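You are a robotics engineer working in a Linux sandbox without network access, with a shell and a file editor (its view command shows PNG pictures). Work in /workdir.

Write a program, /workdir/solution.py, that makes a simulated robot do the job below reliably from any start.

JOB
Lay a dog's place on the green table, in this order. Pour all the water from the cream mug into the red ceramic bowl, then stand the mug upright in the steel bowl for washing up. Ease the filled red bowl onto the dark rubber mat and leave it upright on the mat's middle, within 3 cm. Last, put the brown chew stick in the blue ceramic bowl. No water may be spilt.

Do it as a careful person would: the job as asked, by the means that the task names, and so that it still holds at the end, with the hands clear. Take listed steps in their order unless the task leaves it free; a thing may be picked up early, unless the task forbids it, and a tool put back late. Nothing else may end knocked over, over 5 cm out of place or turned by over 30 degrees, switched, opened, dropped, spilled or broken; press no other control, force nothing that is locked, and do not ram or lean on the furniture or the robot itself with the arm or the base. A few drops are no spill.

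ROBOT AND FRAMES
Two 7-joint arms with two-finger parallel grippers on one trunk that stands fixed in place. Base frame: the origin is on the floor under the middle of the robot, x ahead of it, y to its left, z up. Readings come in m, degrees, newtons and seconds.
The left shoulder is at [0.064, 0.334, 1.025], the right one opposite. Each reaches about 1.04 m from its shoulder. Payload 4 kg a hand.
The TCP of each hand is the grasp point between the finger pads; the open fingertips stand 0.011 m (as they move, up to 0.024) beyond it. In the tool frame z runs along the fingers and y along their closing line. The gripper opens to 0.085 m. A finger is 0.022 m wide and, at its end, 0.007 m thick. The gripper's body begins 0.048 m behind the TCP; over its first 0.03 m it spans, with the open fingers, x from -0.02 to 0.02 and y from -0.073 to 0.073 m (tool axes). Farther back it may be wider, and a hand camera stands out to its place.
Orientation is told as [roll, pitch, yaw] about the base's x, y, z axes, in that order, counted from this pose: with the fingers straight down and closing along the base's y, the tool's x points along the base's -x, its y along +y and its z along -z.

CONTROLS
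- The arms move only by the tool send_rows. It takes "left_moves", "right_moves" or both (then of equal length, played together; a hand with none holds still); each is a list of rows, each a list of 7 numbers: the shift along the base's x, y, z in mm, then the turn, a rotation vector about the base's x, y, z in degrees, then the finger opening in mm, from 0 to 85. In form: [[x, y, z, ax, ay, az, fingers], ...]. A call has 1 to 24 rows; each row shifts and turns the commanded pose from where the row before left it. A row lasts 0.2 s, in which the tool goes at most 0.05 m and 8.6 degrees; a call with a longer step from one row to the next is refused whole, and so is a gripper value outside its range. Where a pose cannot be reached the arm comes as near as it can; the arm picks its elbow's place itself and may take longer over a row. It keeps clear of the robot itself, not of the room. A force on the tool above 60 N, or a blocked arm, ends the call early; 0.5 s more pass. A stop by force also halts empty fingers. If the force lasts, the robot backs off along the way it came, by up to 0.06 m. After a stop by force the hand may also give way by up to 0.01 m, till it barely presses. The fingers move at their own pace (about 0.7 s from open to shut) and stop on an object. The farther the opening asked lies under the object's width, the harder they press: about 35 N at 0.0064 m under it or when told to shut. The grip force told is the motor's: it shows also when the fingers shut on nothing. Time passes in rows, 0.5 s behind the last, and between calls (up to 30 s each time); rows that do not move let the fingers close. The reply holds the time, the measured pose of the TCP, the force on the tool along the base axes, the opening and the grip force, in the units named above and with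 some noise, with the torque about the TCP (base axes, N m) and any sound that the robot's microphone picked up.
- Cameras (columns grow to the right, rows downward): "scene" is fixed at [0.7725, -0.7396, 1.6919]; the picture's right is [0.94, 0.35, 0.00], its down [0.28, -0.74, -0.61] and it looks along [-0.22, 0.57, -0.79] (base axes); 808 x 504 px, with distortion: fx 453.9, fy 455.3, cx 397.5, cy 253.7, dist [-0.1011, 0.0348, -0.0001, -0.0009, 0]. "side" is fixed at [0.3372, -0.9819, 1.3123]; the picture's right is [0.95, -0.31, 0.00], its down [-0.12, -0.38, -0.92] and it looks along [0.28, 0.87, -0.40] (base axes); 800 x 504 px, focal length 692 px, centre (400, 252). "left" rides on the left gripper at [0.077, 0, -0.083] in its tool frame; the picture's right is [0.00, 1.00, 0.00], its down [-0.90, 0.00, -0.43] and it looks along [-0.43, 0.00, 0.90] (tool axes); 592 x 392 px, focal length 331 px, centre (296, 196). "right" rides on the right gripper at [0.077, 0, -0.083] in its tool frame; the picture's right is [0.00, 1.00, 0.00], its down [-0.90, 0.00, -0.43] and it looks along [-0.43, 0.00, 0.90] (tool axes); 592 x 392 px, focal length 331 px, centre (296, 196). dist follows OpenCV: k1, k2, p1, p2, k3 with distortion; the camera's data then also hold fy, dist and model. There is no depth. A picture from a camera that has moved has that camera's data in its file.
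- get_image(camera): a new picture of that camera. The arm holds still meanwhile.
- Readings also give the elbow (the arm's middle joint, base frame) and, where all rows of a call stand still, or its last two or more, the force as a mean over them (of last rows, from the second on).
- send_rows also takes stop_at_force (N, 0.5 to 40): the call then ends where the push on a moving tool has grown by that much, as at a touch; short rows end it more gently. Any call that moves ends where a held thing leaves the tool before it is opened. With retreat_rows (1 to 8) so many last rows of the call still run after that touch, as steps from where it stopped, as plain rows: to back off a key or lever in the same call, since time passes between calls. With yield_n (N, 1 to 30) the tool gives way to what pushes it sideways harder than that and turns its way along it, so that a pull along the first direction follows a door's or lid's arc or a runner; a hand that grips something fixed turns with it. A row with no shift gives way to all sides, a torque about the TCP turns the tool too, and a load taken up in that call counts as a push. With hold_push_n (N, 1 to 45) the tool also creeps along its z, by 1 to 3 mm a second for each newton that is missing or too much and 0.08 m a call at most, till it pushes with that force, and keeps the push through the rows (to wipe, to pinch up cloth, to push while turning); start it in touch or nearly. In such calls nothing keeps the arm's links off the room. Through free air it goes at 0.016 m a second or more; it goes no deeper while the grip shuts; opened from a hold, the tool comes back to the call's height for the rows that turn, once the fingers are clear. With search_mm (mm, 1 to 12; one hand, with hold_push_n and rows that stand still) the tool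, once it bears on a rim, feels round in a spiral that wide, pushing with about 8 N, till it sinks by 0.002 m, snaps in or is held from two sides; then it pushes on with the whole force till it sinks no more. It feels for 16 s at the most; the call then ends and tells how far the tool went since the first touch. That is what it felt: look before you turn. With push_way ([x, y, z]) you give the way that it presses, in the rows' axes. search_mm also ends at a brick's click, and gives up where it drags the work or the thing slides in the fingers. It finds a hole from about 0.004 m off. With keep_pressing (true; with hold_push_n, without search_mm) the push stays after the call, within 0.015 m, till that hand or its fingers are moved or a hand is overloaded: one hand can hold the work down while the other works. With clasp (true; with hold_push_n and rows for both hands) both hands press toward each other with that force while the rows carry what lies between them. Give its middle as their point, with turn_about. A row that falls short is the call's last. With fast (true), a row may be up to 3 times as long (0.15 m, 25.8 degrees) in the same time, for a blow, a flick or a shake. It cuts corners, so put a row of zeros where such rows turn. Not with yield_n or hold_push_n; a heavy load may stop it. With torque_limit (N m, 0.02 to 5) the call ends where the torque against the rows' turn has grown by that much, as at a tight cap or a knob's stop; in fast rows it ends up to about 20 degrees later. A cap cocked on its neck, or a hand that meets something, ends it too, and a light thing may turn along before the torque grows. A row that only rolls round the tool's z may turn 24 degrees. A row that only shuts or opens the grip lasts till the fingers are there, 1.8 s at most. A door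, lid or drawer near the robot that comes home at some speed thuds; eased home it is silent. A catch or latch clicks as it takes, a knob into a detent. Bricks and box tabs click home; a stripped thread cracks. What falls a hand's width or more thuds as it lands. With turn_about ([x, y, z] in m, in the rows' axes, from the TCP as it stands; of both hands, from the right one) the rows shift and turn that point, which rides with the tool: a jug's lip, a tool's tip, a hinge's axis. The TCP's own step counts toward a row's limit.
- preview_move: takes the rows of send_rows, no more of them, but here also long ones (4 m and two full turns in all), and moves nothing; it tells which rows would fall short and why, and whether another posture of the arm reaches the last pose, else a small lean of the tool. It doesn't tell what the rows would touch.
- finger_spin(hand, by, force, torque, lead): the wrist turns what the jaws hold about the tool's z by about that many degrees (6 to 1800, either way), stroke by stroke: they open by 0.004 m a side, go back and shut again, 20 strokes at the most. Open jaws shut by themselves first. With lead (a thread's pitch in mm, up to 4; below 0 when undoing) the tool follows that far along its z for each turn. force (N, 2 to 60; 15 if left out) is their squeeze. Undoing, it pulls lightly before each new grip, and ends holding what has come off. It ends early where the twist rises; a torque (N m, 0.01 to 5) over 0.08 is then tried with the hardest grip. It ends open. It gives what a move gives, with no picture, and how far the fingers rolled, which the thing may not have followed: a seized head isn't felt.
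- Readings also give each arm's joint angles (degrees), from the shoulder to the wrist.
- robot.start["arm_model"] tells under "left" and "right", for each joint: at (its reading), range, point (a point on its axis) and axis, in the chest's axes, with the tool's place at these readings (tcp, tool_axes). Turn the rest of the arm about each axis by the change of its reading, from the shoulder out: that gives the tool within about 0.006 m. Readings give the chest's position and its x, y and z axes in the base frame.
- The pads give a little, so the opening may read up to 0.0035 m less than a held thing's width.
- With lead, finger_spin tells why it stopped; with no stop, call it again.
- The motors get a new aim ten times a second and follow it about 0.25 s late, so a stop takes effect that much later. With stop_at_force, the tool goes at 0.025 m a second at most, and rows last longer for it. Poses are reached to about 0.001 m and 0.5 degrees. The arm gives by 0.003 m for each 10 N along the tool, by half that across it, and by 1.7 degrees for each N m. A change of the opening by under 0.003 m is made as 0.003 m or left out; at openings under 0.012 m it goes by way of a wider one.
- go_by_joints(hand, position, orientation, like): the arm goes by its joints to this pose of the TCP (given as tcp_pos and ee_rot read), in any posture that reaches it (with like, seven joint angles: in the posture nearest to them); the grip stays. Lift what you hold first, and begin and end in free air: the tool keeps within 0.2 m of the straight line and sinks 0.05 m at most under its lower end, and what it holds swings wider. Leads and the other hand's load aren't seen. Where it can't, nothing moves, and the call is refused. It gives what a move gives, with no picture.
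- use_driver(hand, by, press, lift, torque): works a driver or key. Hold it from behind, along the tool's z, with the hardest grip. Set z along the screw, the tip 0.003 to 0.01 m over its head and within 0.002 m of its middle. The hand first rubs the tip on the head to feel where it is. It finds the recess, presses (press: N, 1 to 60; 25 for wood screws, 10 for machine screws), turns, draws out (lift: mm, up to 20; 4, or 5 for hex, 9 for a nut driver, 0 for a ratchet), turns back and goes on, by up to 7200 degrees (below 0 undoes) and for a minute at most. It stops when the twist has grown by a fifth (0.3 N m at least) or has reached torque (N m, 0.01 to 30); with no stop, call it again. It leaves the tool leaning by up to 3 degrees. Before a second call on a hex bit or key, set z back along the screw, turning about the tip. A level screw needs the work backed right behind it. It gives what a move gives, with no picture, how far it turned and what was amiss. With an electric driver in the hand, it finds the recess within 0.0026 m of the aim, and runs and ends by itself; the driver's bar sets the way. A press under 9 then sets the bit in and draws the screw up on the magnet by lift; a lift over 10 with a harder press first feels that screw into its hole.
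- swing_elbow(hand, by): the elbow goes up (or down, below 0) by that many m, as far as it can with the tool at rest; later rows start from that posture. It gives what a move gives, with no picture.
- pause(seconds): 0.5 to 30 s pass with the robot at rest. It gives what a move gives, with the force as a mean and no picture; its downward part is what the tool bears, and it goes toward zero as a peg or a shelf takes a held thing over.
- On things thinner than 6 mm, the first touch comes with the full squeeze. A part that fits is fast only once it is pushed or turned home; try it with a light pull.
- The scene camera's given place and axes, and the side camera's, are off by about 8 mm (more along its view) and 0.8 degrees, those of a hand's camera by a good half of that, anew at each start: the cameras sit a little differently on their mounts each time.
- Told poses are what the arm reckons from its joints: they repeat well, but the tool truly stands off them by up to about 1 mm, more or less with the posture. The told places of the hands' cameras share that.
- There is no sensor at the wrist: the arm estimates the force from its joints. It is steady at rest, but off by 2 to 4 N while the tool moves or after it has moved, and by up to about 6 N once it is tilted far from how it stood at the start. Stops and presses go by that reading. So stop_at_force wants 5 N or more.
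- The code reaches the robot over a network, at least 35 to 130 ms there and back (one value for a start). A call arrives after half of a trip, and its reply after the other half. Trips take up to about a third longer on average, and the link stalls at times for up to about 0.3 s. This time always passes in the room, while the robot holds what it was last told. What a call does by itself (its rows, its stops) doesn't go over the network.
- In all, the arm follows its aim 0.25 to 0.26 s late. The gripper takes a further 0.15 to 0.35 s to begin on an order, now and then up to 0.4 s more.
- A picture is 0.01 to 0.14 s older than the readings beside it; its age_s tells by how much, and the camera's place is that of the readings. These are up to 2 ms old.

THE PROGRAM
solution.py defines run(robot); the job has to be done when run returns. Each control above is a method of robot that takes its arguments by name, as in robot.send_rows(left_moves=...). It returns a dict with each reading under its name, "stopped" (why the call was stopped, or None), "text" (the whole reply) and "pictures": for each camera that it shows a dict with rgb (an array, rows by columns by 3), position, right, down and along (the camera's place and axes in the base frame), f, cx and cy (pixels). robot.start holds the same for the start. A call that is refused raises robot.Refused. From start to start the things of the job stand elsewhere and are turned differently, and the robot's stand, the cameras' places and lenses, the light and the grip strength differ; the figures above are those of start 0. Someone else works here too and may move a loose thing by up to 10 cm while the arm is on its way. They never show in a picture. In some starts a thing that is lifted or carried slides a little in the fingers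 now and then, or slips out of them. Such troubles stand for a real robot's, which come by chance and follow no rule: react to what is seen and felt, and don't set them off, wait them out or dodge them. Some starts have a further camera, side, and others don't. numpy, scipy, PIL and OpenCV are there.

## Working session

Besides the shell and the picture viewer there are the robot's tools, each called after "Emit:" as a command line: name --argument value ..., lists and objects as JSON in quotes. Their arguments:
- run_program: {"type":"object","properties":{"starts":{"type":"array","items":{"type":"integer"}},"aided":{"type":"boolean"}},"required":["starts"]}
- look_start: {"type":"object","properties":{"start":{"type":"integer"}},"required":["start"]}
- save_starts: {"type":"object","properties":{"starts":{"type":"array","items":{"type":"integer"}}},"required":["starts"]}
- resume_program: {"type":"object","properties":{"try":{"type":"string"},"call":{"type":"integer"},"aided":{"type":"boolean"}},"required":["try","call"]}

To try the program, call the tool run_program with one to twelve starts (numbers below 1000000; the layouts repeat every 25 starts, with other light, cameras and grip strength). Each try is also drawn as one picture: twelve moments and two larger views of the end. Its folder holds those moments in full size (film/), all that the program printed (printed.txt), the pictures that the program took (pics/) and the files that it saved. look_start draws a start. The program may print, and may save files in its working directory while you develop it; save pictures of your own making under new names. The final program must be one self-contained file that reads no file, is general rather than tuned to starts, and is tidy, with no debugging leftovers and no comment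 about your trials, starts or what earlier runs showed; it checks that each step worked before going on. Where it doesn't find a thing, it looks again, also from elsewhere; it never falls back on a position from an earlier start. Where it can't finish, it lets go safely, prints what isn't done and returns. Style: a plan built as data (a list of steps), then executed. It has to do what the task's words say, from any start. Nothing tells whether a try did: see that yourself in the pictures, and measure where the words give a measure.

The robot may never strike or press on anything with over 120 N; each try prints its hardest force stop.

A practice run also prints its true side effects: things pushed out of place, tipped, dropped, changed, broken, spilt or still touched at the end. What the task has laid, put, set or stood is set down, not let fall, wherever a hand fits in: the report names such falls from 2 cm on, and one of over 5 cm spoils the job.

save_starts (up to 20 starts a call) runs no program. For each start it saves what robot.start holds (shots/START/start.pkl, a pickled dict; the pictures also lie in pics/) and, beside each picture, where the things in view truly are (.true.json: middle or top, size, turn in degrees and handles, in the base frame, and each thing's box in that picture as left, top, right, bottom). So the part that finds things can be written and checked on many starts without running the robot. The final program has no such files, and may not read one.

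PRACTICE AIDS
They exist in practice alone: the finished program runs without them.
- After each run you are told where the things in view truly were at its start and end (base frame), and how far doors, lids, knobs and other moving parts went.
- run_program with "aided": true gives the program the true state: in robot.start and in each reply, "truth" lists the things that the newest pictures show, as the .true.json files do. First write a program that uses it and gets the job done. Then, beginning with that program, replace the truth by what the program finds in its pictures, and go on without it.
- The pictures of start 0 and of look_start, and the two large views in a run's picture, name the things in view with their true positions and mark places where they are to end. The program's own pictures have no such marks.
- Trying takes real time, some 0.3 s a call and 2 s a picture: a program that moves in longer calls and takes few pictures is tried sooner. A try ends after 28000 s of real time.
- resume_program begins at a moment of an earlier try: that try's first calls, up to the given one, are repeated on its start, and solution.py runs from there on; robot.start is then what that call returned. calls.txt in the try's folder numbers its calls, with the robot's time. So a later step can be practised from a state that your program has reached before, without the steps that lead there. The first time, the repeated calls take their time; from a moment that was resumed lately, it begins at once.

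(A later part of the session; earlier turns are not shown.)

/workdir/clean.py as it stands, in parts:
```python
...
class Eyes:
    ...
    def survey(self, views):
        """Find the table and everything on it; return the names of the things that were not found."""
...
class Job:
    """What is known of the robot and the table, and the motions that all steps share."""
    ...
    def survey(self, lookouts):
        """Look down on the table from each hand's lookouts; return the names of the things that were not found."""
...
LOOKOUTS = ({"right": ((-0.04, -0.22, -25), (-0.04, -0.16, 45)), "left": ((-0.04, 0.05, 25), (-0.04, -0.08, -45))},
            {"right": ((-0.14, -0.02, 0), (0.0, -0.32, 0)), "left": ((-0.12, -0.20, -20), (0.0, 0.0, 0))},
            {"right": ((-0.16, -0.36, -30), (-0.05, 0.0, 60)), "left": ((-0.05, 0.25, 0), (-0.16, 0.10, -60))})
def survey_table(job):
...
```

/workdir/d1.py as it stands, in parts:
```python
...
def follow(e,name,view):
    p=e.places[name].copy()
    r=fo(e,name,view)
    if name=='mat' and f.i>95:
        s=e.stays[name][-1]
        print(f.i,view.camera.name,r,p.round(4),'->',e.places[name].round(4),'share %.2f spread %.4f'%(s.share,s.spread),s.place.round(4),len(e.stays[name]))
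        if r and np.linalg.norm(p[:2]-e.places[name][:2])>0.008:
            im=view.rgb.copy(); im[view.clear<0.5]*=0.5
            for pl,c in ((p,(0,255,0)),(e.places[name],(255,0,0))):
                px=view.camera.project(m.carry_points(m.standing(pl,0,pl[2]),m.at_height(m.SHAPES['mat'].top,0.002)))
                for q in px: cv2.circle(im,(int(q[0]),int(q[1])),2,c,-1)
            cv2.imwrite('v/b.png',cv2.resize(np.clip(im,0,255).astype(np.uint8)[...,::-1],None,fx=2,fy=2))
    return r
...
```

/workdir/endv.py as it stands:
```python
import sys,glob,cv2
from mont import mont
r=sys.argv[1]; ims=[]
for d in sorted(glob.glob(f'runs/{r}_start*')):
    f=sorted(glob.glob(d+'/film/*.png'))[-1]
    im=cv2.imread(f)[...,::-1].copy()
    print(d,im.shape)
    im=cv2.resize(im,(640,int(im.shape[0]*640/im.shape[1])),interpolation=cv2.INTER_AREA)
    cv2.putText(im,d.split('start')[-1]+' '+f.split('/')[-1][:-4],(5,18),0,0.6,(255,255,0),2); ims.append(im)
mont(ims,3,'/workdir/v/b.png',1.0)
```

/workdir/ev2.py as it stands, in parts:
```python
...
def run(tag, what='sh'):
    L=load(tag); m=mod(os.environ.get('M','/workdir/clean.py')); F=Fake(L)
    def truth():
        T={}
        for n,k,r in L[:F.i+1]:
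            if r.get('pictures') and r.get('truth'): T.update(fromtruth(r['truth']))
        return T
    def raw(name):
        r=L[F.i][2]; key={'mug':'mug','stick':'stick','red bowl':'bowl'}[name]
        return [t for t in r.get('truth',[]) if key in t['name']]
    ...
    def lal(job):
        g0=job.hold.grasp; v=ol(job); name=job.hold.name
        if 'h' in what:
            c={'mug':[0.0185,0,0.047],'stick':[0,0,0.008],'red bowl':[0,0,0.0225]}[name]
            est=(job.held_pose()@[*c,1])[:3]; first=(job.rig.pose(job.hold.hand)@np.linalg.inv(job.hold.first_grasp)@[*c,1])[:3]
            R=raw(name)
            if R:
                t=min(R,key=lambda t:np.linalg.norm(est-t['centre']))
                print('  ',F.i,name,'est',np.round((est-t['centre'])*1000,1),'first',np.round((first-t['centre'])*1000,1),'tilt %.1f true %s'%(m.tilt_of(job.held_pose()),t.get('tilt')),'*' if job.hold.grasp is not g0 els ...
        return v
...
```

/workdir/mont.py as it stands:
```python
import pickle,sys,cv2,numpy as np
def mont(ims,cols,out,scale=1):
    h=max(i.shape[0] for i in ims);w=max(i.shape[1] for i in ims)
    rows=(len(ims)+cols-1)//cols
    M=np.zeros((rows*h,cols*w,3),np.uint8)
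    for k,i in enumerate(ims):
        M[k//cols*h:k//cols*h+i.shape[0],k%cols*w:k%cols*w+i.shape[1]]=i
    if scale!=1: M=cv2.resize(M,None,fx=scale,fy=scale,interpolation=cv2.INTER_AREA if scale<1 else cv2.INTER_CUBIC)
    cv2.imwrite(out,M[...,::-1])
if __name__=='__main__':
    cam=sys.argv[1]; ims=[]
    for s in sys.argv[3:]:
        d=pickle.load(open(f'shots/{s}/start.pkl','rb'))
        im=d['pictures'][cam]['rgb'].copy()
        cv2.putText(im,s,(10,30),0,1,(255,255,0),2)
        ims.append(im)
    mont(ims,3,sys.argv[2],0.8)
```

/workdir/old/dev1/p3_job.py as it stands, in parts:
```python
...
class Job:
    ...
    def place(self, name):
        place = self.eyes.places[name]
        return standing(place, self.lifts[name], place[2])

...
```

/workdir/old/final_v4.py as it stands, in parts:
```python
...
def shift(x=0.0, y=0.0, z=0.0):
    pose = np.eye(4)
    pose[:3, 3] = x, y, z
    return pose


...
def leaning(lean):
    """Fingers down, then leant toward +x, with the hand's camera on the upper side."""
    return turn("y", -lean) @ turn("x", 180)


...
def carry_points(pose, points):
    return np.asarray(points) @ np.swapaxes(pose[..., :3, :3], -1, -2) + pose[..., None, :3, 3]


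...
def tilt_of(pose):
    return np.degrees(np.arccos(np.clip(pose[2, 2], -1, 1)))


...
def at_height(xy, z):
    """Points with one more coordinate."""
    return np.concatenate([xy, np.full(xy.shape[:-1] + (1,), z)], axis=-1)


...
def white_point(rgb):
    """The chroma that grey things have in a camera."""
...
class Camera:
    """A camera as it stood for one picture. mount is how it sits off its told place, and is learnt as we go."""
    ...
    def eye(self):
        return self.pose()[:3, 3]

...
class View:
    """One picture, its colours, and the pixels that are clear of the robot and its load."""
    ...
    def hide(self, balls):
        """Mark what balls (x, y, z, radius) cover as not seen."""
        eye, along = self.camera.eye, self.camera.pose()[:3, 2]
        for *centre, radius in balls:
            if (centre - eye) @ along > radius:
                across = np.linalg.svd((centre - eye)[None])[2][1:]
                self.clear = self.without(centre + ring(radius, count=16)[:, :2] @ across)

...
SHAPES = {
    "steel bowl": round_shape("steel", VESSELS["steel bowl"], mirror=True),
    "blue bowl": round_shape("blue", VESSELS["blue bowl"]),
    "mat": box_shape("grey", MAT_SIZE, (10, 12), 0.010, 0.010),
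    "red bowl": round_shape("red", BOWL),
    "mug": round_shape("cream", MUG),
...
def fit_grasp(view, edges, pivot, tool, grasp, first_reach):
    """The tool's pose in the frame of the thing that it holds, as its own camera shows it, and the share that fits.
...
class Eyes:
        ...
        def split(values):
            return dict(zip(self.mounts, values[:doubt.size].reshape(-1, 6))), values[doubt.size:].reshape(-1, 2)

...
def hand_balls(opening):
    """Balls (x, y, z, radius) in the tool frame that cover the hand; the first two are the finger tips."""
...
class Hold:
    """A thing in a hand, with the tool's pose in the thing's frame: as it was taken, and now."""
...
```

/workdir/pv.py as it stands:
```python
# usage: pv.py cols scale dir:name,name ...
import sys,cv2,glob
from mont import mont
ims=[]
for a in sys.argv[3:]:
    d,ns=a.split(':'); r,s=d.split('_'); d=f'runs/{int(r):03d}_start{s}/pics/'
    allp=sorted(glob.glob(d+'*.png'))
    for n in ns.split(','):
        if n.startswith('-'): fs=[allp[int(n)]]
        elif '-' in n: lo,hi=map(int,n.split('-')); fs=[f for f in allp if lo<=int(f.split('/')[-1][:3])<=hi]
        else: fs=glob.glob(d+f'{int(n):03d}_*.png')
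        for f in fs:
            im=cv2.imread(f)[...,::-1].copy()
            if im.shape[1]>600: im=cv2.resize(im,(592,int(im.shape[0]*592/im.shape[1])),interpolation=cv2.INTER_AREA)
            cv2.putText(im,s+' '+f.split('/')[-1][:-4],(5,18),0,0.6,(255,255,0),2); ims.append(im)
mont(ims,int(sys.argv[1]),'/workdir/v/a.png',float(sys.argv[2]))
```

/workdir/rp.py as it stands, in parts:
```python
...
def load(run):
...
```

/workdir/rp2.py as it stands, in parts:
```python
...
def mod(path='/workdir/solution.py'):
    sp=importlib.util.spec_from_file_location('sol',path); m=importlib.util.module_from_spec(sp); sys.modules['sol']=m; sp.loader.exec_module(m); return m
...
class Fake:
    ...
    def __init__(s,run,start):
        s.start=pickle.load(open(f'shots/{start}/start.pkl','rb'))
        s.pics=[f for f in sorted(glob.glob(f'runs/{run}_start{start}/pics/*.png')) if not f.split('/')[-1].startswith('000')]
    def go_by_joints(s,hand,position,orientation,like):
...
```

```bash
cd /workdir && for r in 029_start20818 029_start21022 033_start30004 033_start30007 038_start50319; do echo == $r; head -8 runs/$r/printed.txt; sed -n 15,45p runs/$r/calls.txt | awk '{printf "%s:%s:%s ",$1,$2,substr($4,1,4)}'; echo; ls runs/$r/pics | grep png | sed -n 10,26p | tr '\n' ' '; echo; done; cat runs/038_start50111/pics/037_left.json; cat dev/devwrap.py
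```

```text
== 029_start20818
look over the table with the hands clear
pour the water into the red bowl
  setback: stopped in row 6 (left hand): the held thing left the tool; the commanded pose is now the measured one
look over the table with the hands clear
pour the water into the red bowl
stand the mug in the steel bowl
look over the table with the hands clear
ease the red bowl onto the mat
15:59.7:go_b 16:61.7:send 17:61.8:get_ 18:64.5:send 19:64.5:get_ 20:66.7:send 21:66.8:get_ 22:68.7:send 23:68.8:get_ 24:70.7:send 25:70.8:get_ 26:72.7:send 27:75.1:send 28:75.2:get_ 29:77.5:send 30:79.5:send 31:82.4:send 32:84.2:send 33:94.8:go_b 34:94.9:get_ 35:95.0:get_ 36:101.6:go_b 37:101.6:get_ 38:106.6:go_b 39:106.7:get_ 40:109.1:go_b 41:114.9:go_b 42:115.0:get_ 43:119.2:go_b 44:119.3:get_ 45:122.2:go_b 
018_left.png 024_left.png 026_left.png 029_left.png 031_left.png 033_left.png 037_left.png 045_scene.png 046_side.png 049_right.png 051_right.png 056_left.png 058_left.png 064_right.png 066_right.png 069_right.png 071_right.png 
== 029_start21022
look over the table with the hands clear
pour the water into the red bowl
  setback: stopped in row 7 (right hand): the held thing left the tool; the commanded pose is now the measured one
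look over the table with the hands clear
pour the water into the red bowl
stand the mug in the steel bowl
look over the table with the hands clear
ease the red bowl onto the mat
15:57.9:go_b 16:60.0:send 17:60.1:get_ 18:62.6:send 19:62.7:get_ 20:64.9:send 21:65.1:get_ 22:67.1:send 23:67.2:get_ 24:69.1:send 25:69.3:get_ 26:71.2:send 27:73.7:send 28:73.8:get_ 29:75.9:send 30:76.0:get_ 31:76.2:get_ 32:78.6:send 33:80.4:send 34:83.5:send 35:85.3:send 36:90.1:go_b 37:90.3:get_ 38:90.5:get_ 39:95.5:go_b 40:95.7:get_ 41:100.3:go_b 42:100.5:get_ 43:103.5:go_b 44:109.3:go_b 45:109.6:get_ 
018_left.png 024_right.png 026_right.png 029_right.png 031_right.png 033_right.png 037_right.png 039_right.png 040_scene.png 048_scene.png 049_side.png 052_right.png 054_right.png 059_left.png 061_left.png 067_right.png 069_right.png 
== 033_start30004
[0] look  [13] pour  [28]   stop: stopped in row 6 (left hand): the held thing left the tool; the commanded pose is now the measured one
[28]   setback: stopped in row 6 (left hand): the held thing left the tool; the commanded pose is now the measured one
[28] look  [43] pour  [74] stand [83] look  [96] ease  [148] look  [162] put t [177]   slide stick 3.4 mm 4.0 deg
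[186] look  [200] the d real 603 s, cpu 35 s, 268 MB
15:58.0:send 16:58.1:get_ 17:60.5:send 18:60.6:get_ 19:63.0:send 20:63.1:get_ 21:65.0:send 22:65.0:get_ 23:66.9:send 24:67.0:get_ 25:68.8:send 26:71.2:send 27:71.2:get_ 28:73.2:send 29:74.9:send 30:77.9:send 31:79.6:send 32:86.1:go_b 33:86.2:get_ 34:92.0:go_b 35:92.1:get_ 36:96.3:go_b 37:96.4:get_ 38:99.4:go_b 39:104.4:go_b 40:104.4:get_ 41:108.6:go_b 42:108.7:get_ 43:110.9:go_b 44:127.3:go_b 45:129.2:send 
023_left.png 025_left.png 028_left.png 030_left.png 032_left.png 036_left.png 044_scene.png 047_right.png 049_right.png 053_left.png 056_left.png 061_left.png 063_left.png 065_left.png 068_left.png 070_left.png 073_left.png 
== 033_start30007
[0] look  [13] pour  [30]   stop: stopped in row 9 (left hand): the held thing left the tool; the commanded pose is now the measured one
[30]   setback: stopped in row 9 (left hand): the held thing left the tool; the commanded pose is now the measured one
[30] look  [45] pour  [74] stand [76]   slide mug 3.8 mm 2.0 deg
[83] look  [96] ease  [111]   slide red bowl 7.5 mm 1.5 deg
[150] look  [164] put t [187] look  [201] the d real 639 s, cpu 33 s, 259 MB
15:59.2:send 16:59.3:get_ 17:61.7:send 18:61.8:get_ 19:64.0:send 20:64.1:get_ 21:66.1:send 22:66.2:get_ 23:68.1:send 24:68.2:get_ 25:70.1:send 26:72.5:send 27:72.6:get_ 28:74.6:send 29:74.7:get_ 30:77.5:send 31:79.5:send 32:82.5:send 33:84.3:send 34:91.4:go_b 35:91.5:get_ 36:97.7:go_b 37:97.8:get_ 38:102.4:go_b 39:102.5:get_ 40:105.5:go_b 41:111.0:go_b 42:111.2:get_ 43:115.2:go_b 44:115.3:get_ 45:118.3:go_b 
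023_left.png 025_left.png 028_left.png 030_left.png 033_left.png 036_left.png 039_left.png 047_scene.png 050_right.png 052_right.png 056_left.png 059_left.png 065_right.png 067_right.png 070_right.png 072_right.png 074_right.png 
== 038_start50319
look over the table with the hands clear
pour the water into the red bowl
  setback: the mug is sliding out of the fingers
look over the table with the hands clear
pour the water into the red bowl
stand the mug in the steel bowl
  setback: the mug is sliding out of the fingers
look over the table with the hands clear
15:52.0:go_b 16:55.2:send 17:55.3:get_ 18:57.8:send 19:57.9:get_ 20:60.4:send 21:60.5:get_ 22:62.4:send 23:62.5:get_ 24:64.6:send 25:64.7:get_ 26:66.6:send 27:69.6:send 28:69.8:get_ 29:72.0:send 30:72.1:get_ 31:76.2:send 32:76.3:get_ 33:79.8:send 34:82.0:send 35:83.1:send 36:86.1:send 37:88.3:send 38:91.7:go_b 39:91.8:get_ 40:92.0:get_ 41:98.0:go_b 42:98.1:get_ 43:102.4:go_b 44:102.5:get_ 45:105.7:go_b 
018_left.png 024_left.png 027_left.png 029_left.png 031_left.png 034_left.png 038_left.png 040_left.png 043_left.png 052_scene.png 053_side.png 056_right.png 058_right.png 062_left.png 065_left.png 070_left.png 072_left.png 
{"position": [0.4036, -0.0422, 1.0031], "right": [0.3076, -0.9515, -0.0027], "down": [-0.8977, -0.2893, -0.3325], "along": [0.3156, 0.1047, -0.9431], "f": 331.3, "cx": 296.0, "cy": 196.0, "age_s": 0.081}

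# ==== development wrapper: logs every call ====
_real_run = run
def run(robot):
    import pickle, time, traceback, builtins, resource, os
    out = open('log.pkl', 'wb'); n = [0]
    def put(entry): pickle.dump(entry, out); out.flush(); n[0] += 1
    def strip(rep):
        r = dict(rep)
        r['pictures'] = {c: {**{k: v for k, v in p.items() if k != 'rgb'}, 'png': cv2.imencode('.png', p['rgb'])[1]} for c, p in rep.get('pictures', {}).items()}
        return r
    class Proxy:
        Refused = robot.Refused
        start = {k: v for k, v in robot.start.items() if k != 'truth'}
        def __getattr__(s, name):
            def f(**kw):
                try: rep = getattr(robot, name)(**kw)
                except robot.Refused as e:
                    put((name, kw, {'refused': str(e)})); print('  refused %s: %s' % (name, str(e)[:60])); raise
                put((name, kw, strip(rep)))
                if rep.get("stopped") and "as much as was asked" not in rep["stopped"]: print('  stop: %s' % rep['stopped'][:150])
                for k, v in rep.items():
                    if 'sound' in k or 'hear' in k: print('  %s: %s' % (k, v))
                return {k: v for k, v in rep.items() if k != 'truth'}
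            return f
    put(('start', {}, strip(robot.start)))
    def pr(*a):
        t = ' '.join(map(str, a))
        builtins.print('[%d]' % (n[0] - 1), t if t.startswith(('  ', 'giv', 'not')) else t[:5], end='\n' if t.startswith(('  ', 'giv', 'not')) else ' ', flush=True)
    globals()['print'] = pr
    _lal = Job.look_at_load
    def lal(job):
        g = job.hold.grasp; v = _lal(job)
        if job.hold.grasp is not g:
            p = Path([g, job.hold.grasp]); pr('  slide %s %.1f mm %.1f deg' % (job.hold.name, np.linalg.norm(p.shifts) * 1000, np.degrees(np.linalg.norm(p.turns))))
        return v
    Job.look_at_load = lal
    if 'dev_hooks' in globals(): dev_hooks()
    t0 = time.time()
    try: _real_run(Proxy())
    except Exception: builtins.print(traceback.format_exc()[-1500:])
    finally:
        builtins.print('real %.0f s, cpu %.0f s, %d MB' % (time.time() - t0, time.process_time(), resource.getrusage(0).ru_maxrss // 1024))
```

```bash
cd /workdir && cat > sl.py <<'E'
# slide of the mug between the picture before the grip and the following ones (offline, from pics)
import sys,json,cv2,glob,numpy as np
from rp2 import mod
m=mod('/workdir/old/final_v4.py')
def view(f):
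    p=json.load(open(f[:-4]+'.json')); rgb=cv2.imread(f)[...,::-1].copy()
    cam=m.Camera('left',p,np.zeros(6))
    start=f[:f.rindex('/')]+'/000_'+f.split('_')[-1]
    v=m.View(cam,rgb,m.white_point(cv2.imread(start)[...,::-1].copy()))
    c=np.eye(4); c[:3,0]=0,1,0; c[:3,1]=-0.9015,0,-0.4328; c[:3,2]=-0.4328,0,0.9015; c[:3,3]=0.077,0,-0.083
    tool=cam.told@np.linalg.inv(c)
    b=m.hand_balls(0.08); v.hide(np.c_[m.carry_points(tool,b[:,:3]),b[:,3]])
    return v,tool
sh=m.SHAPES['mug']; edges=[(sh.colour,m.at_height(sh.top,sh.height),m.at_height(sh.normals,0.0))]
for a in sys.argv[1:]:
    d,ns=a.split(':'); r,s=d.split('_'); d=f'runs/{int(r):03d}_start{s}/pics/'
    g=m.shift(z=0.073)@m.leaning(45); g0=None
    for n in ns.split(','):
        f=glob.glob(d+f'{int(n):03d}_*.png')[0]; v,tool=view(f)
        fits=[m.fit_grasp(v,edges,0.02,tool,g,reach) for reach in (0.005,0.012,0.024)]
        g,share=max(fits,key=lambda x:x[1])
        if g0 is None: g0=g
        h=m.Hold('mug','left',g0,g)
        print(s,n,'tool z %.3f'%tool[2,3],'grasp mm',np.round(g[:3,3]*1000,1),'share %.2f'%share,'tilt %.1f'%m.tilt_of(tool@np.linalg.inv(g)),'spoilt',h.spoilt)
E
python3 sl.py 38_50111:33,37 29_20818:33,37 29_21022:33,37,39 33_30004:32,36 33_30007:33,36,39 38_50319:34,38,40,43; python3 pv.py 4 0.7 29_20818:33,37 29_21022:33,37,39 33_30004:32,36 33_30007:33,36,39 38_50319:34,38,40,43
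```

```text
50111 33 tool z 0.874 grasp mm [-0.5 -1.5 71. ] share 0.91 tilt 0.3 spoilt False
50111 37 tool z 0.890 grasp mm [ 1.1 -0.7 86.1] share 0.84 tilt 0.3 spoilt True
20818 33 tool z 0.874 grasp mm [-1.2 -4.1 79.7] share 0.73 tilt 0.6 spoilt False
20818 37 tool z 0.891 grasp mm [-1.9 -3.6 80.8] share 0.85 tilt 0.3 spoilt False
21022 33 tool z 0.868 grasp mm [-1.7 -1.  81.2] share 0.92 tilt 0.2 spoilt False
21022 37 tool z 0.885 grasp mm [-2.4 -2.2 82.5] share 0.85 tilt 0.4 spoilt False
21022 39 tool z 0.932 grasp mm [-2.8 -2.1 83.3] share 0.81 tilt 0.7 spoilt False
30004 32 tool z 0.874 grasp mm [-1.4 -1.2 78.2] share 0.84 tilt 0.0 spoilt False
30004 36 tool z 0.890 grasp mm [-1.7 -1.2 78.8] share 0.83 tilt 0.5 spoilt False
30007 33 tool z 0.874 grasp mm [-1.8  0.2 72.2] share 0.87 tilt 0.3 spoilt False
30007 36 tool z 0.890 grasp mm [-2.7  1.  72.1] share 0.88 tilt 0.0 spoilt False
30007 39 tool z 0.937 grasp mm [-2.4  1.  71.8] share 0.81 tilt 0.2 spoilt False
50319 34 tool z 0.875 grasp mm [-1.1 -1.8 79.9] share 0.92 tilt 1.0 spoilt False
50319 38 tool z 0.891 grasp mm [ 1.5 -1.7 94.4] share 0.79 tilt 0.6 spoilt True
50319 40 tool z 0.952 grasp mm [ 1.5 -1.8 96.1] share 0.79 tilt 1.1 spoilt True
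50319 43 tool z 0.952 grasp mm [ 1.4 -1.9 96.3] share 0.76 tilt 1.2 spoilt True
```

View /workdir/v/a.png

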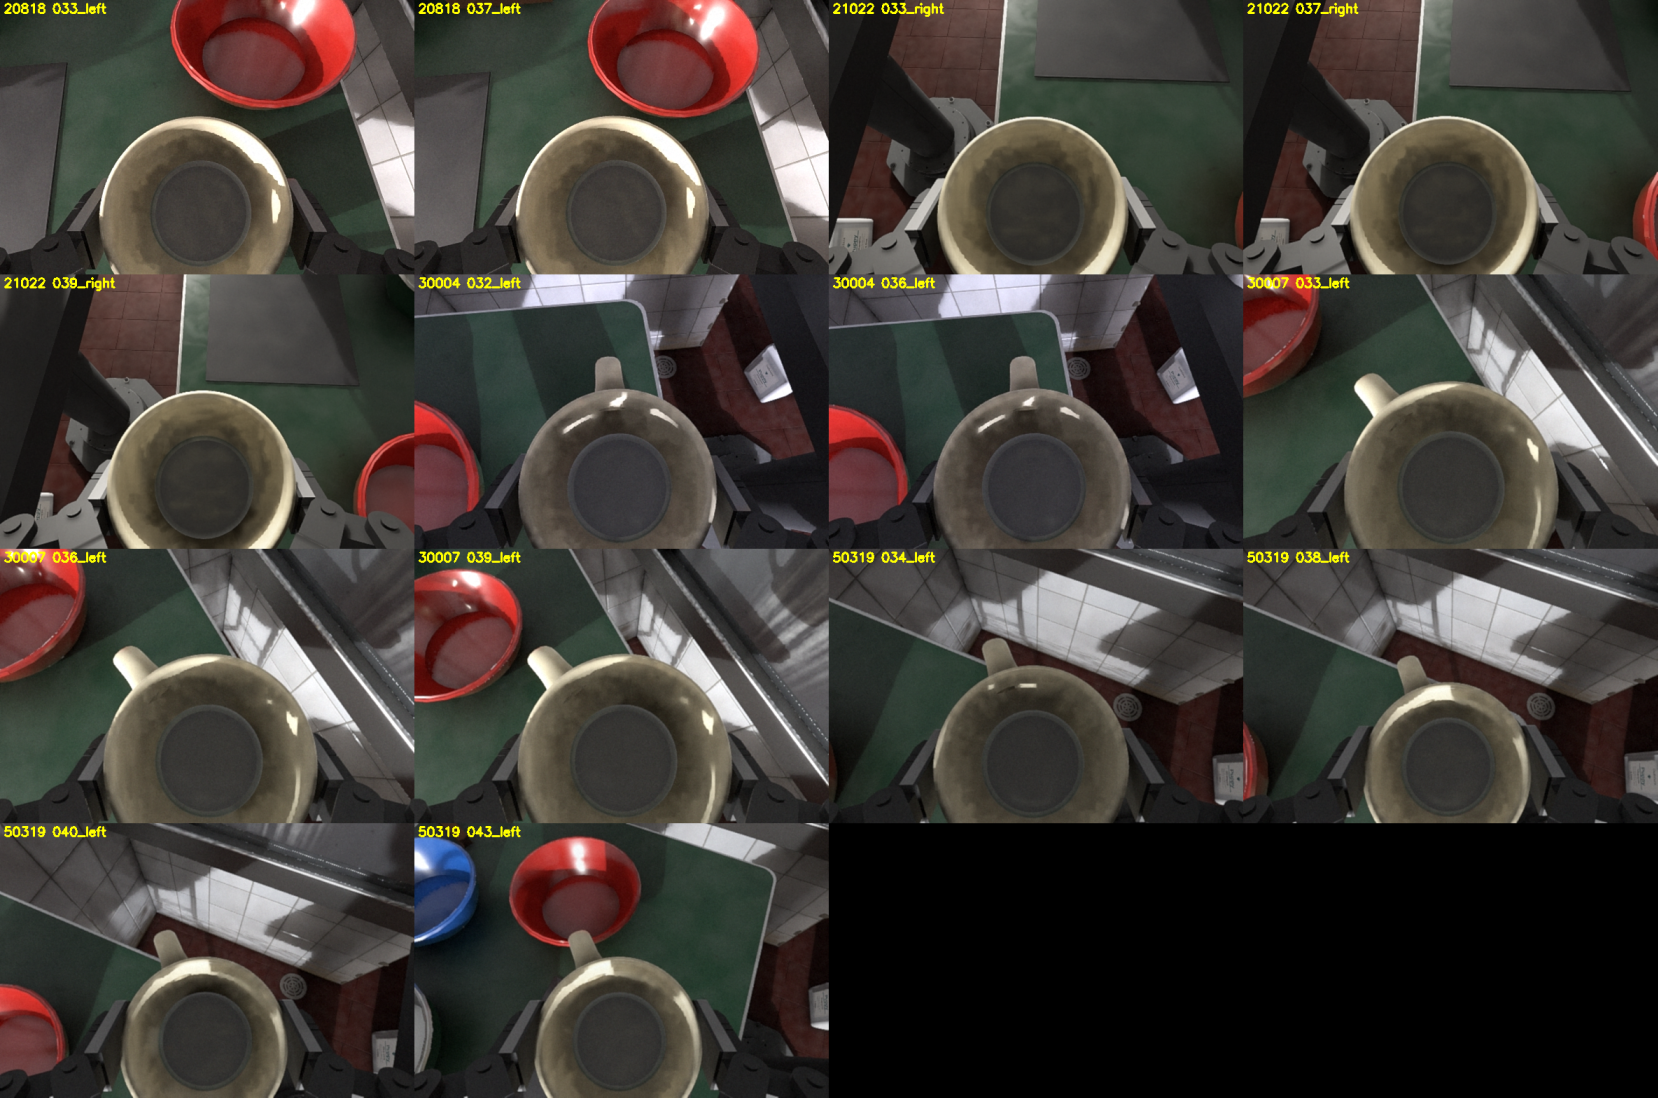

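```bash
cd /workdir && cat > up.py <<'E'
# mug sightings in surveys: upright vs lying
import sys,glob,os,re,pickle,numpy as np,io,contextlib
from multiprocessing import Pool
from rp2 import mod,Fake,End
m=mod('/workdir/clean.py')
def one(d):
    run,start=re.match(r'runs/(\d+)_start(\d+)',d).groups()
    out=[]
    try:
        with contextlib.redirect_stdout(io.StringIO()):
            f=Fake(run,start); job=m.Job(f)
            loc=job.eyes.locate
            def locate(name,views):
                s=loc(name,views)
                if name=='mug': out.append([(x.camera.name,round(x.share,2),np.round(x.place[:2],3).tolist()) for x in s])
                return s
            job.eyes.locate=locate
            m.survey_table(job)
            if start=='50111':
                for first in (46,80,118,144,170,196,225):
                    f.pics=[p for p in sorted(glob.glob(d+'/pics/*.png')) if int(p.split('/')[-1][:3])>=first]
                    job.survey(m.LOOKOUTS[0])
    except (Exception,End) as e: out.append(repr(e)[:60])
    return d,out
ds=[d for d in sorted(glob.glob('runs/0[23]*')) if int(d[5:8])>=25 and os.path.exists('shots/'+d.split('start')[1]+'/start.pkl')]
with Pool(6) as p:
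    for d,out in p.imap(one,ds):
        for o in out:
            if isinstance(o,str): print(d,o); continue
            pl=np.array([x[2] for x in o]).reshape(-1,2)
            print(d[5:],' '.join('%s %.2f'%(x[0][:2],x[1]) for x in o),'| sum %.2f'%sum(x[1] for x in o),'spread %.3f'%(np.ptp(pl,axis=0).max() if len(pl) else 0))
E
nproc; time python3 up.py
```

```text
2
026_start10013 sc 0.38 si 0.56 ri 0.92 ri 0.92 le 0.40 le 0.90 | sum 4.08 spread 0.029
026_start11014 sc 0.88 si 0.96 ri 0.90 ri 0.83 le 0.44 le 0.69 | sum 4.70 spread 0.030
026_start12016 sc 0.96 si 0.83 ri 0.44 le 0.90 | sum 3.13 spread 0.031
026_start13019 sc 0.92 si 0.83 ri 0.42 ri 0.46 le 0.73 | sum 3.36 spread 0.047
026_start2000 sc 0.94 si 0.85 le 0.96 | sum 2.75 spread 0.015
026_start3002 sc 0.83 si 0.98 ri 0.62 ri 0.44 le 0.83 | sum 3.70 spread 0.014
026_start4004 sc 0.77 si 0.79 ri 0.96 ri 0.90 le 0.79 | sum 4.21 spread 0.023
026_start5005 sc 0.94 si 0.88 ri 0.85 ri 0.75 le 0.90 | sum 4.32 spread 0.023
026_start6007 si 0.71 le 0.73 | sum 1.44 spread 0.002
026_start7008 sc 0.90 si 0.85 ri 0.56 ri 0.44 le 0.90 | sum 3.65 spread 0.024
026_start8010 sc 0.90 si 1.00 ri 0.75 ri 0.54 le 0.85 | sum 4.04 spread 0.018
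026_start9011 sc 0.94 si 0.85 ri 0.44 ri 0.69 le 0.69 | sum 3.61 spread 0.016
runs/027_start9011 IndexError('pop from empty list')
runs/028_start9011 AssertionError(('right', 'runs/028_start9011/pics/241_left.p
029_start20011 sc 0.92 si 0.92 ri 0.52 ri 0.48 le 0.46 | sum 3.30 spread 0.018
029_start20101 sc 0.94 si 0.92 ri 0.38 ri 0.54 le 0.44 le 0.67 | sum 3.89 spread 0.018
029_start20203 sc 0.92 si 0.83 le 0.79 | sum 2.54 spread 0.013
029_start20306 sc 0.92 si 0.96 ri 0.52 ri 0.46 le 0.96 | sum 3.82 spread 0.033
029_start20409 sc 0.88 si 0.90 ri 0.75 ri 0.50 le 0.92 | sum 3.95 spread 0.014
029_start20512 sc 0.79 si 0.52 ri 0.92 ri 0.69 le 0.85 | sum 3.77 spread 0.036
029_start20615 sc 0.69 si 0.79 ri 0.44 le 0.90 | sum 2.82 spread 0.016
029_start20717 sc 0.92 si 0.79 ri 0.54 ri 0.54 le 0.92 | sum 3.71 spread 0.017
029_start20818 sc 0.88 si 0.94 ri 0.90 ri 0.50 le 0.88 | sum 4.10 spread 0.028
029_start20920 sc 0.88 ri 0.52 ri 0.27 le 0.54 | sum 2.21 spread 0.029
029_start21022 sc 0.90 si 0.90 ri 0.73 ri 0.48 le 0.85 | sum 3.86 spread 0.020
029_start21124 si 0.79 ri 0.85 ri 0.88 le 0.46 le 0.88 | sum 3.86 spread 0.018
runs/033_start30004 AssertionError(('side', 'runs/033_start30004/pics/008_right.
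runs/033_start30007 AssertionError(('side', 'runs/033_start30007/pics/008_right.
034_start40020 sc 0.94 si 0.90 ri 0.50 ri 0.40 le 0.92 | sum 3.66 spread 0.017
034_start40108 sc 0.94 si 0.96 ri 0.54 ri 0.48 le 0.94 | sum 3.86 spread 0.019
034_start40210 sc 0.92 si 0.83 ri 0.75 ri 0.52 le 0.85 | sum 3.87 spread 0.016
034_start40313 sc 0.83 si 0.96 ri 0.94 ri 0.92 le 0.40 le 0.94 | sum 4.99 spread 0.022
034_start40414 sc 0.83 si 0.48 ri 0.88 ri 0.90 le 0.42 le 0.77 | sum 4.28 spread 0.027
034_start40519 sc 0.92 si 0.92 ri 0.46 ri 0.46 le 0.88 | sum 3.64 spread 0.022
034_start40621 sc 0.83 si 0.81 ri 0.60 ri 0.46 le 0.85 | sum 3.55 spread 0.023
034_start40700 sc 0.88 si 0.58 ri 0.42 ri 0.44 le 0.94 | sum 3.26 spread 0.011
034_start40802 sc 0.90 si 0.88 ri 0.58 ri 0.46 le 0.85 | sum 3.67 spread 0.015
034_start40906 sc 0.96 si 0.79 le 0.94 | sum 2.69 spread 0.008
034_start41011 sc 0.96 si 0.88 ri 0.31 le 0.52 | sum 2.67 spread 0.011
034_start41122 sc 0.92 si 0.92 ri 0.88 ri 0.48 le 0.83 | sum 4.03 spread 0.018
035_start40802 sc 0.90 si 0.90 ri 0.56 ri 0.46 le 0.85 | sum 3.67 spread 0.015
035_start41011 sc 0.96 si 0.88 ri 0.38 le 0.56 | sum 2.78 spread 0.011
038_start50111 sc 0.92 si 0.67 ri 0.50 le 0.31 le 0.67 | sum 3.07 spread 0.018
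038_start50111 sc 0.54 ri 0.50 le 0.31 | sum 1.35 spread 0.027
038_start50111 sc 0.46 ri 0.46 le 0.42 | sum 1.34 spread 0.030
038_start50111 sc 0.46 le 0.33 | sum 0.79 spread 0.011
038_start50111 le 0.38 | sum 0.38 spread 0.000
038_start50111 ri 0.48 le 0.42 | sum 0.90 spread 0.029
038_start50111 ri 0.48 le 0.44 | sum 0.92 spread 0.030
038_start50111 le 0.38 | sum 0.38 spread 0.000
038_start50319 sc 0.77 si 0.94 ri 0.48 ri 0.44 le 0.98 | sum 3.61 spread 0.016
038_start50801 sc 0.48 si 0.85 ri 0.35 ri 0.50 le 0.44 le 0.60 | sum 3.22 spread 0.017
038_start51017 sc 0.92 si 0.88 ri 0.90 ri 0.75 le 0.88 | sum 4.33 spread 0.028
real	2m27.410s
user	4m35.818s
sys	0m12.708s
```

```bash
cd /workdir && grep -o "slide mug [0-9.]* mm [0-9.]* deg" -H runs/0[1-3]*/printed.txt | awk -F'[/: ]' '{print $2,$6,$8}' | awk '{a[$1]=a[$1]" "$2"/"$3} END{for(k in a) print k,a[k]}' | sort | tail -50; echo; grep -o "slide red bowl [0-9.]* mm [0-9.]* deg" -H runs/02[0-9]*/printed.txt runs/03*/printed.txt | awk -F'[/: ]' '{print $2,$7,$9}' | awk '{a[$1]=a[$1]" "$2"/"$3} END{for(k in a) print k,a[k]}' | sort | tail -40
```

```text
015_start11  1.0/3.3
015_start2  4.0/0.3
015_start8  3.2/0.9 4.4/0.0
015_start9  3.9/0.9
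016_start12  2.9/3.6 3.2/0.8
016_start13  5.5/0.4 3.0/1.7
016_start15  3.5/0.7 2.6/4.2
016_start16  3.7/0.8
016_start17  1.9/3.5
016_start18  3.7/2.2 5.0/0.2 4.7/1.7 1.5/3.0
016_start19  3.1/1.1 3.7/0.4 3.0/0.2
017_start27  5.4/0.6 3.6/0.6
017_start37  0.9/3.2
017_start38  1.7/3.5
018_start29  4.0/0.1
018_start31  12.8/0.9
018_start33  2.5/3.8
018_start34  1.7/3.8
018_start36  3.1/0.2
018_start4  2.1/3.3
019_start17  3.0/0.1
019_start18  6.2/0.1 2.8/5.7 4.2/1.5 5.4/4.2
019_start29  3.4/0.1 3.3/1.1
019_start33  4.3/0.6
019_start38  3.1/4.1
021_start40  3.6/0.3
021_start51  3.2/0.2
021_start52  3.4/0.2
021_start55  3.1/3.6
021_start56  3.1/0.1
021_start57  1.4/5.0
021_start58  3.1/0.1 2.4/7.8 4.7/2.6
022_start51  3.1/0.2 5.3/0.6
022_start53  3.2/2.3 9.3/3.1 10.5/3.1
022_start55  3.4/0.1
022_start57  2.4/4.9 13.8/5.9 11.4/4.8
024_start20  3.3/0.4
024_start21  3.0/0.2
025_start1003  3.3/0.4 3.1/0.3
025_start1015  5.9/0.0 3.1/1.1
025_start1018  2.6/3.1
025_start45  3.6/0.1 8.5/2.6
025_start46  3.7/0.0
025_start48  3.2/0.0 3.0/3.7
025_start49  3.0/0.1 4.6/16.0
033_start30000  3.2/0.6 3.3/1.5
033_start30002  3.1/0.1 3.6/0.5
033_start30005  2.3/7.3
033_start30007  3.8/2.0
033_start30016  3.1/0.2 4.1/0.4

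020_start32  7.7/1.6 3.9/4.9 6.6/1.3 3.3/1.3
020_start33  4.2/1.3 4.7/5.9 4.3/1.3 4.6/0.9
020_start34  5.2/4.6 7.1/4.1 4.9/0.8 4.7/4.0 5.5/1.3
020_start35  7.5/2.1
020_start36  5.3/2.2 3.3/1.2 6.5/6.4 3.2/0.9 14.2/1.6 4.0/2.8
020_start37  6.5/1.4 9.5/2.0 7.2/4.1 3.7/0.3 3.8/1.4
020_start38  6.3/0.8 5.8/5.3 3.9/0.7
020_start39  3.5/1.5 10.7/1.1 3.2/0.9
021_start40  0.6/3.7 1.7/3.8
021_start41  3.5/1.7
021_start50  3.1/1.4
021_start51  3.2/0.8
021_start52  8.4/1.3
021_start53  6.4/1.0
021_start55  6.1/0.8 11.8/1.2
021_start56  4.5/1.2 4.0/2.0 5.2/2.6
021_start57  3.8/1.2
021_start58  4.0/2.0
024_start20  3.8/0.8
025_start1001  7.6/1.5
025_start1003  7.0/1.4
025_start1006  4.5/1.0 3.7/1.5
025_start1009  4.7/1.6
025_start1012  7.1/1.7
025_start1018  6.6/1.2 3.5/2.3
025_start45  3.2/0.9
025_start46  3.2/2.0
025_start47  3.4/1.1
025_start48  8.7/1.9 3.2/1.2
025_start49  5.9/1.1
033_start30000  3.5/1.2 5.8/1.6
033_start30001  5.9/0.9
033_start30002  3.5/1.1 4.3/1.7
033_start30005  4.4/1.2
033_start30007  7.5/1.5
035_start40802  3.3/2.0 4.6/0.9
035_start41011  3.6/0.6
```

```bash
cd /workdir && cat runs/038_start50801/printed.txt; awk '{printf "%s:%s:%s ",$1,$2,substr($4,1,4)}' runs/038_start50801/calls.txt | fold -w 200; ls runs/038_start50801/pics | grep png | tr '\n' ' ' | sed 's/.png//g' | fold -w 200; python3 endv.py 038
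```

```text
look over the table with the hands clear
pour the water into the red bowl
stand the mug in the steel bowl
look over the table with the hands clear
ease the red bowl onto the mat
  setback: stopped in row 6 (left hand): the held thing left the tool; the commanded pose is now the measured one
look over the table with the hands clear
ease the red bowl onto the mat
  setback: the red bowl is sliding out of the fingers
look over the table with the hands clear
ease the red bowl onto the mat
look over the table with the hands clear
put the stick in the blue bowl
  setback: the fingers missed the stick
look over the table with the hands clear
put the stick in the blue bowl
look over the table with the hands clear
the dog's place is laid
1:6.3:go_b 2:12.4:go_b 3:12.4:get_ 4:12.5:get_ 5:18.0:go_b 6:18.1:get_ 7:22.6:go_b 8:22.7:get_ 9:25.7:go_b 10:31.3:go_b 11:31.3:get_ 12:35.4:go_b 13:35.5:get_ 14:38.4:go_b 15:51.9:go_b 16:54.3:send 17
:54.3:get_ 18:56.8:send 19:56.8:get_ 20:58.9:send 21:59.0:get_ 22:60.9:send 23:60.9:get_ 24:62.8:send 25:62.9:get_ 26:64.6:send 27:67.0:send 28:67.0:get_ 29:69.1:send 30:69.1:get_ 31:72.2:send 32:72.2
:get_ 33:75.2:send 34:75.3:get_ 35:78.3:send 36:78.4:get_ 37:82.8:send 38:85.9:paus 39:89.7:send 40:89.7:get_ 41:93.3:send 42:93.4:get_ 43:93.5:get_ 44:96.6:send 45:96.6:get_ 46:96.8:get_ 47:100.1:sen
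d 48:100.1:get_ 49:102.5:send 50:102.5:get_ 51:102.7:get_ 52:106.1:send 53:109.1:send 54:110.2:send 55:113.2:send 56:115.8:send 57:123.9:go_b 58:124.0:get_ 59:124.0:get_ 60:130.0:go_b 61:130.1:get_ 62
:135.1:go_b 63:135.1:get_ 64:138.1:go_b 65:143.2:go_b 66:143.2:get_ 67:147.5:go_b 68:147.5:get_ 69:149.8:go_b 70:164.2:go_b 71:166.2:send 72:167.9:send 73:168.0:get_ 74:170.7:send 75:170.8:get_ 76:173
.3:send 77:173.3:get_ 78:175.9:send 79:176.0:get_ 80:178.6:send 81:178.6:get_ 82:180.7:send 83:183.0:send 84:183.1:get_ 85:184.8:send 86:184.8:get_ 87:185.0:get_ 88:187.6:send 89:187.6:get_ 90:187.7:g
et_ 91:190.7:send 92:192.1:send 93:195.0:send 94:197.2:send 95:207.4:go_b 96:209.0:send 97:209.0:get_ 98:209.1:get_ 99:215.0:go_b 100:215.1:get_ 101:219.4:go_b 102:219.4:get_ 103:222.4:go_b 104:227.5:
go_b 105:227.5:get_ 106:231.8:go_b 107:231.8:get_ 108:234.1:go_b 109:243.6:go_b 110:245.6:send 111:247.1:send 112:247.1:get_ 113:250.7:send 114:250.8:get_ 115:254.0:send 116:254.0:get_ 117:257.1:send 
118:257.2:get_ 119:260.3:send 120:260.3:get_ 121:262.3:send 122:264.6:send 123:264.7:get_ 124:266.4:send 125:266.5:get_ 126:268.1:send 127:269.2:send 128:272.2:send 129:274.4:send 130:279.7:go_b 131:2
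81.0:send 132:281.1:get_ 133:281.2:get_ 134:287.0:go_b 135:287.1:get_ 136:291.3:go_b 137:291.4:get_ 138:295.0:go_b 139:300.1:go_b 140:300.1:get_ 141:304.4:go_b 142:304.4:get_ 143:307.4:go_b 144:322.9:
go_b 145:325.6:send 146:327.1:send 147:327.2:get_ 148:331.0:send 149:331.1:get_ 150:334.5:send 151:334.5:get_ 152:337.7:send 153:337.8:get_ 154:340.9:send 155:340.9:get_ 156:343.7:send 157:346.0:send 
158:346.1:get_ 159:347.8:send 160:347.8:get_ 161:348.1:get_ 162:351.4:send 163:351.4:get_ 164:351.6:get_ 165:354.8:send 166:354.8:get_ 167:355.1:get_ 168:358.3:send 169:358.3:get_ 170:358.6:get_ 171:3
61.6:send 172:361.7:get_ 173:362.1:get_ 174:365.2:send 175:365.3:get_ 176:365.6:get_ 177:368.7:send 178:368.8:get_ 179:369.0:get_ 180:372.1:send 181:372.1:get_ 182:372.4:get_ 183:375.7:send 184:375.7:
get_ 185:376.1:get_ 186:379.4:send 187:379.5:get_ 188:379.8:get_ 189:382.9:send 190:385.9:send 191:387.1:send 192:390.0:send 193:392.2:send 194:402.9:go_b 195:404.2:send 196:404.2:get_ 197:404.3:get_ 
198:411.0:go_b 199:411.0:get_ 200:415.3:go_b 201:415.3:get_ 202:418.9:go_b 203:424.0:go_b 204:424.1:get_ 205:428.3:go_b 206:428.4:get_ 207:430.8:go_b 208:448.5:go_b 209:451.4:send 210:453.0:send 211:4
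53.0:get_ 212:456.9:send 213:456.9:get_ 214:460.4:send 215:460.5:get_ 216:463.7:send 217:463.8:get_ 218:466.9:send 219:466.9:get_ 220:469.8:send 221:471.0:send 222:474.1:send 223:477.5:send 224:490.8:
go_b 225:492.4:send 226:493.1:go_b 227:493.2:get_ 228:493.3:get_ 229:499.9:go_b 230:500.0:get_ 231:504.2:go_b 232:504.3:get_ 233:507.1:go_b 234:512.2:go_b 235:512.2:get_ 236:516.5:go_b 237:516.5:get_ 
238:519.5:go_b 239:537.5:go_b 240:540.2:send 241:541.6:send 242:541.6:get_ 243:545.2:send 244:545.3:get_ 245:548.7:send 246:548.7:get_ 247:551.9:send 248:552.0:get_ 249:555.3:send 250:555.3:get_ 251:5
58.5:send 252:560.8:send 253:560.9:get_ 254:562.5:send 255:562.6:get_ 256:562.7:get_ 257:566.8:send 258:566.9:get_ 259:571.3:send 260:574.3:send 261:576.0:send 262:579.0:send 263:582.0:send 264:592.0:
go_b 265:593.5:send 266:593.5:get_ 267:593.6:get_ 268:599.5:go_b 269:599.6:get_ 270:603.9:go_b 271:603.9:get_ 272:606.9:go_b 273:612.7:go_b 274:612.8:get_ 275:617.0:go_b 276:617.1:get_ 277:619.5:go_b 000_left 000_right 000_scene 000_side 005_scene 006_side 009_right 011_right 016_left 018_left 024_left 026_left 029_left 031_left 033_left 037_left 039_left 042_left 044_left 047_left 052_left 055_le
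ft 056_left 058_left 059_scene 061_left 064_left 065_scene 075_scene 076_side 078_right 081_right 085_left 087_left 093_left 095_left 098_left 100_left 102_left 106_left 108_left 109_scene 111_left 11
2_scene 120_scene 121_side 123_right 125_right 129_left 131_left 137_left 139_left 141_left 144_left 146_left 149_left 151_left 159_scene 160_side 162_right 164_right 168_left 170_left 176_left 178_le
ft 180_left 182_left 185_left 188_left 190_left 191_scene 193_left 194_scene 196_left 197_scene 199_left 200_scene 202_left 203_scene 205_left 206_scene 208_left 209_scene 211_left 212_scene 214_left 
215_scene 217_left 218_scene 227_scene 228_side 230_right 232_right 235_left 238_left 244_right 246_right 248_right 250_right 252_right 261_scene 262_side 264_right 266_right 269_left 271_left 277_rig
ht 279_right 282_right 284_right 286_right 289_right 291_right 292_scene 294_right 303_scene 304_side 306_right 308_right 311_left 313_left runs/038_start50000 (400, 640, 3)
runs/038_start50111 (400, 640, 3)
runs/038_start50204 (400, 640, 3)
runs/038_start50319 (400, 640, 3)
runs/038_start50416 (400, 640, 3)
runs/038_start50515 (400, 640, 3)
runs/038_start50605 (400, 640, 3)
runs/038_start50710 (400, 640, 3)
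runs/038_start50801 (400, 640, 3)
runs/038_start50923 (400, 640, 3)
runs/038_start51017 (400, 640, 3)
runs/038_start51102 (400, 640, 3)
```

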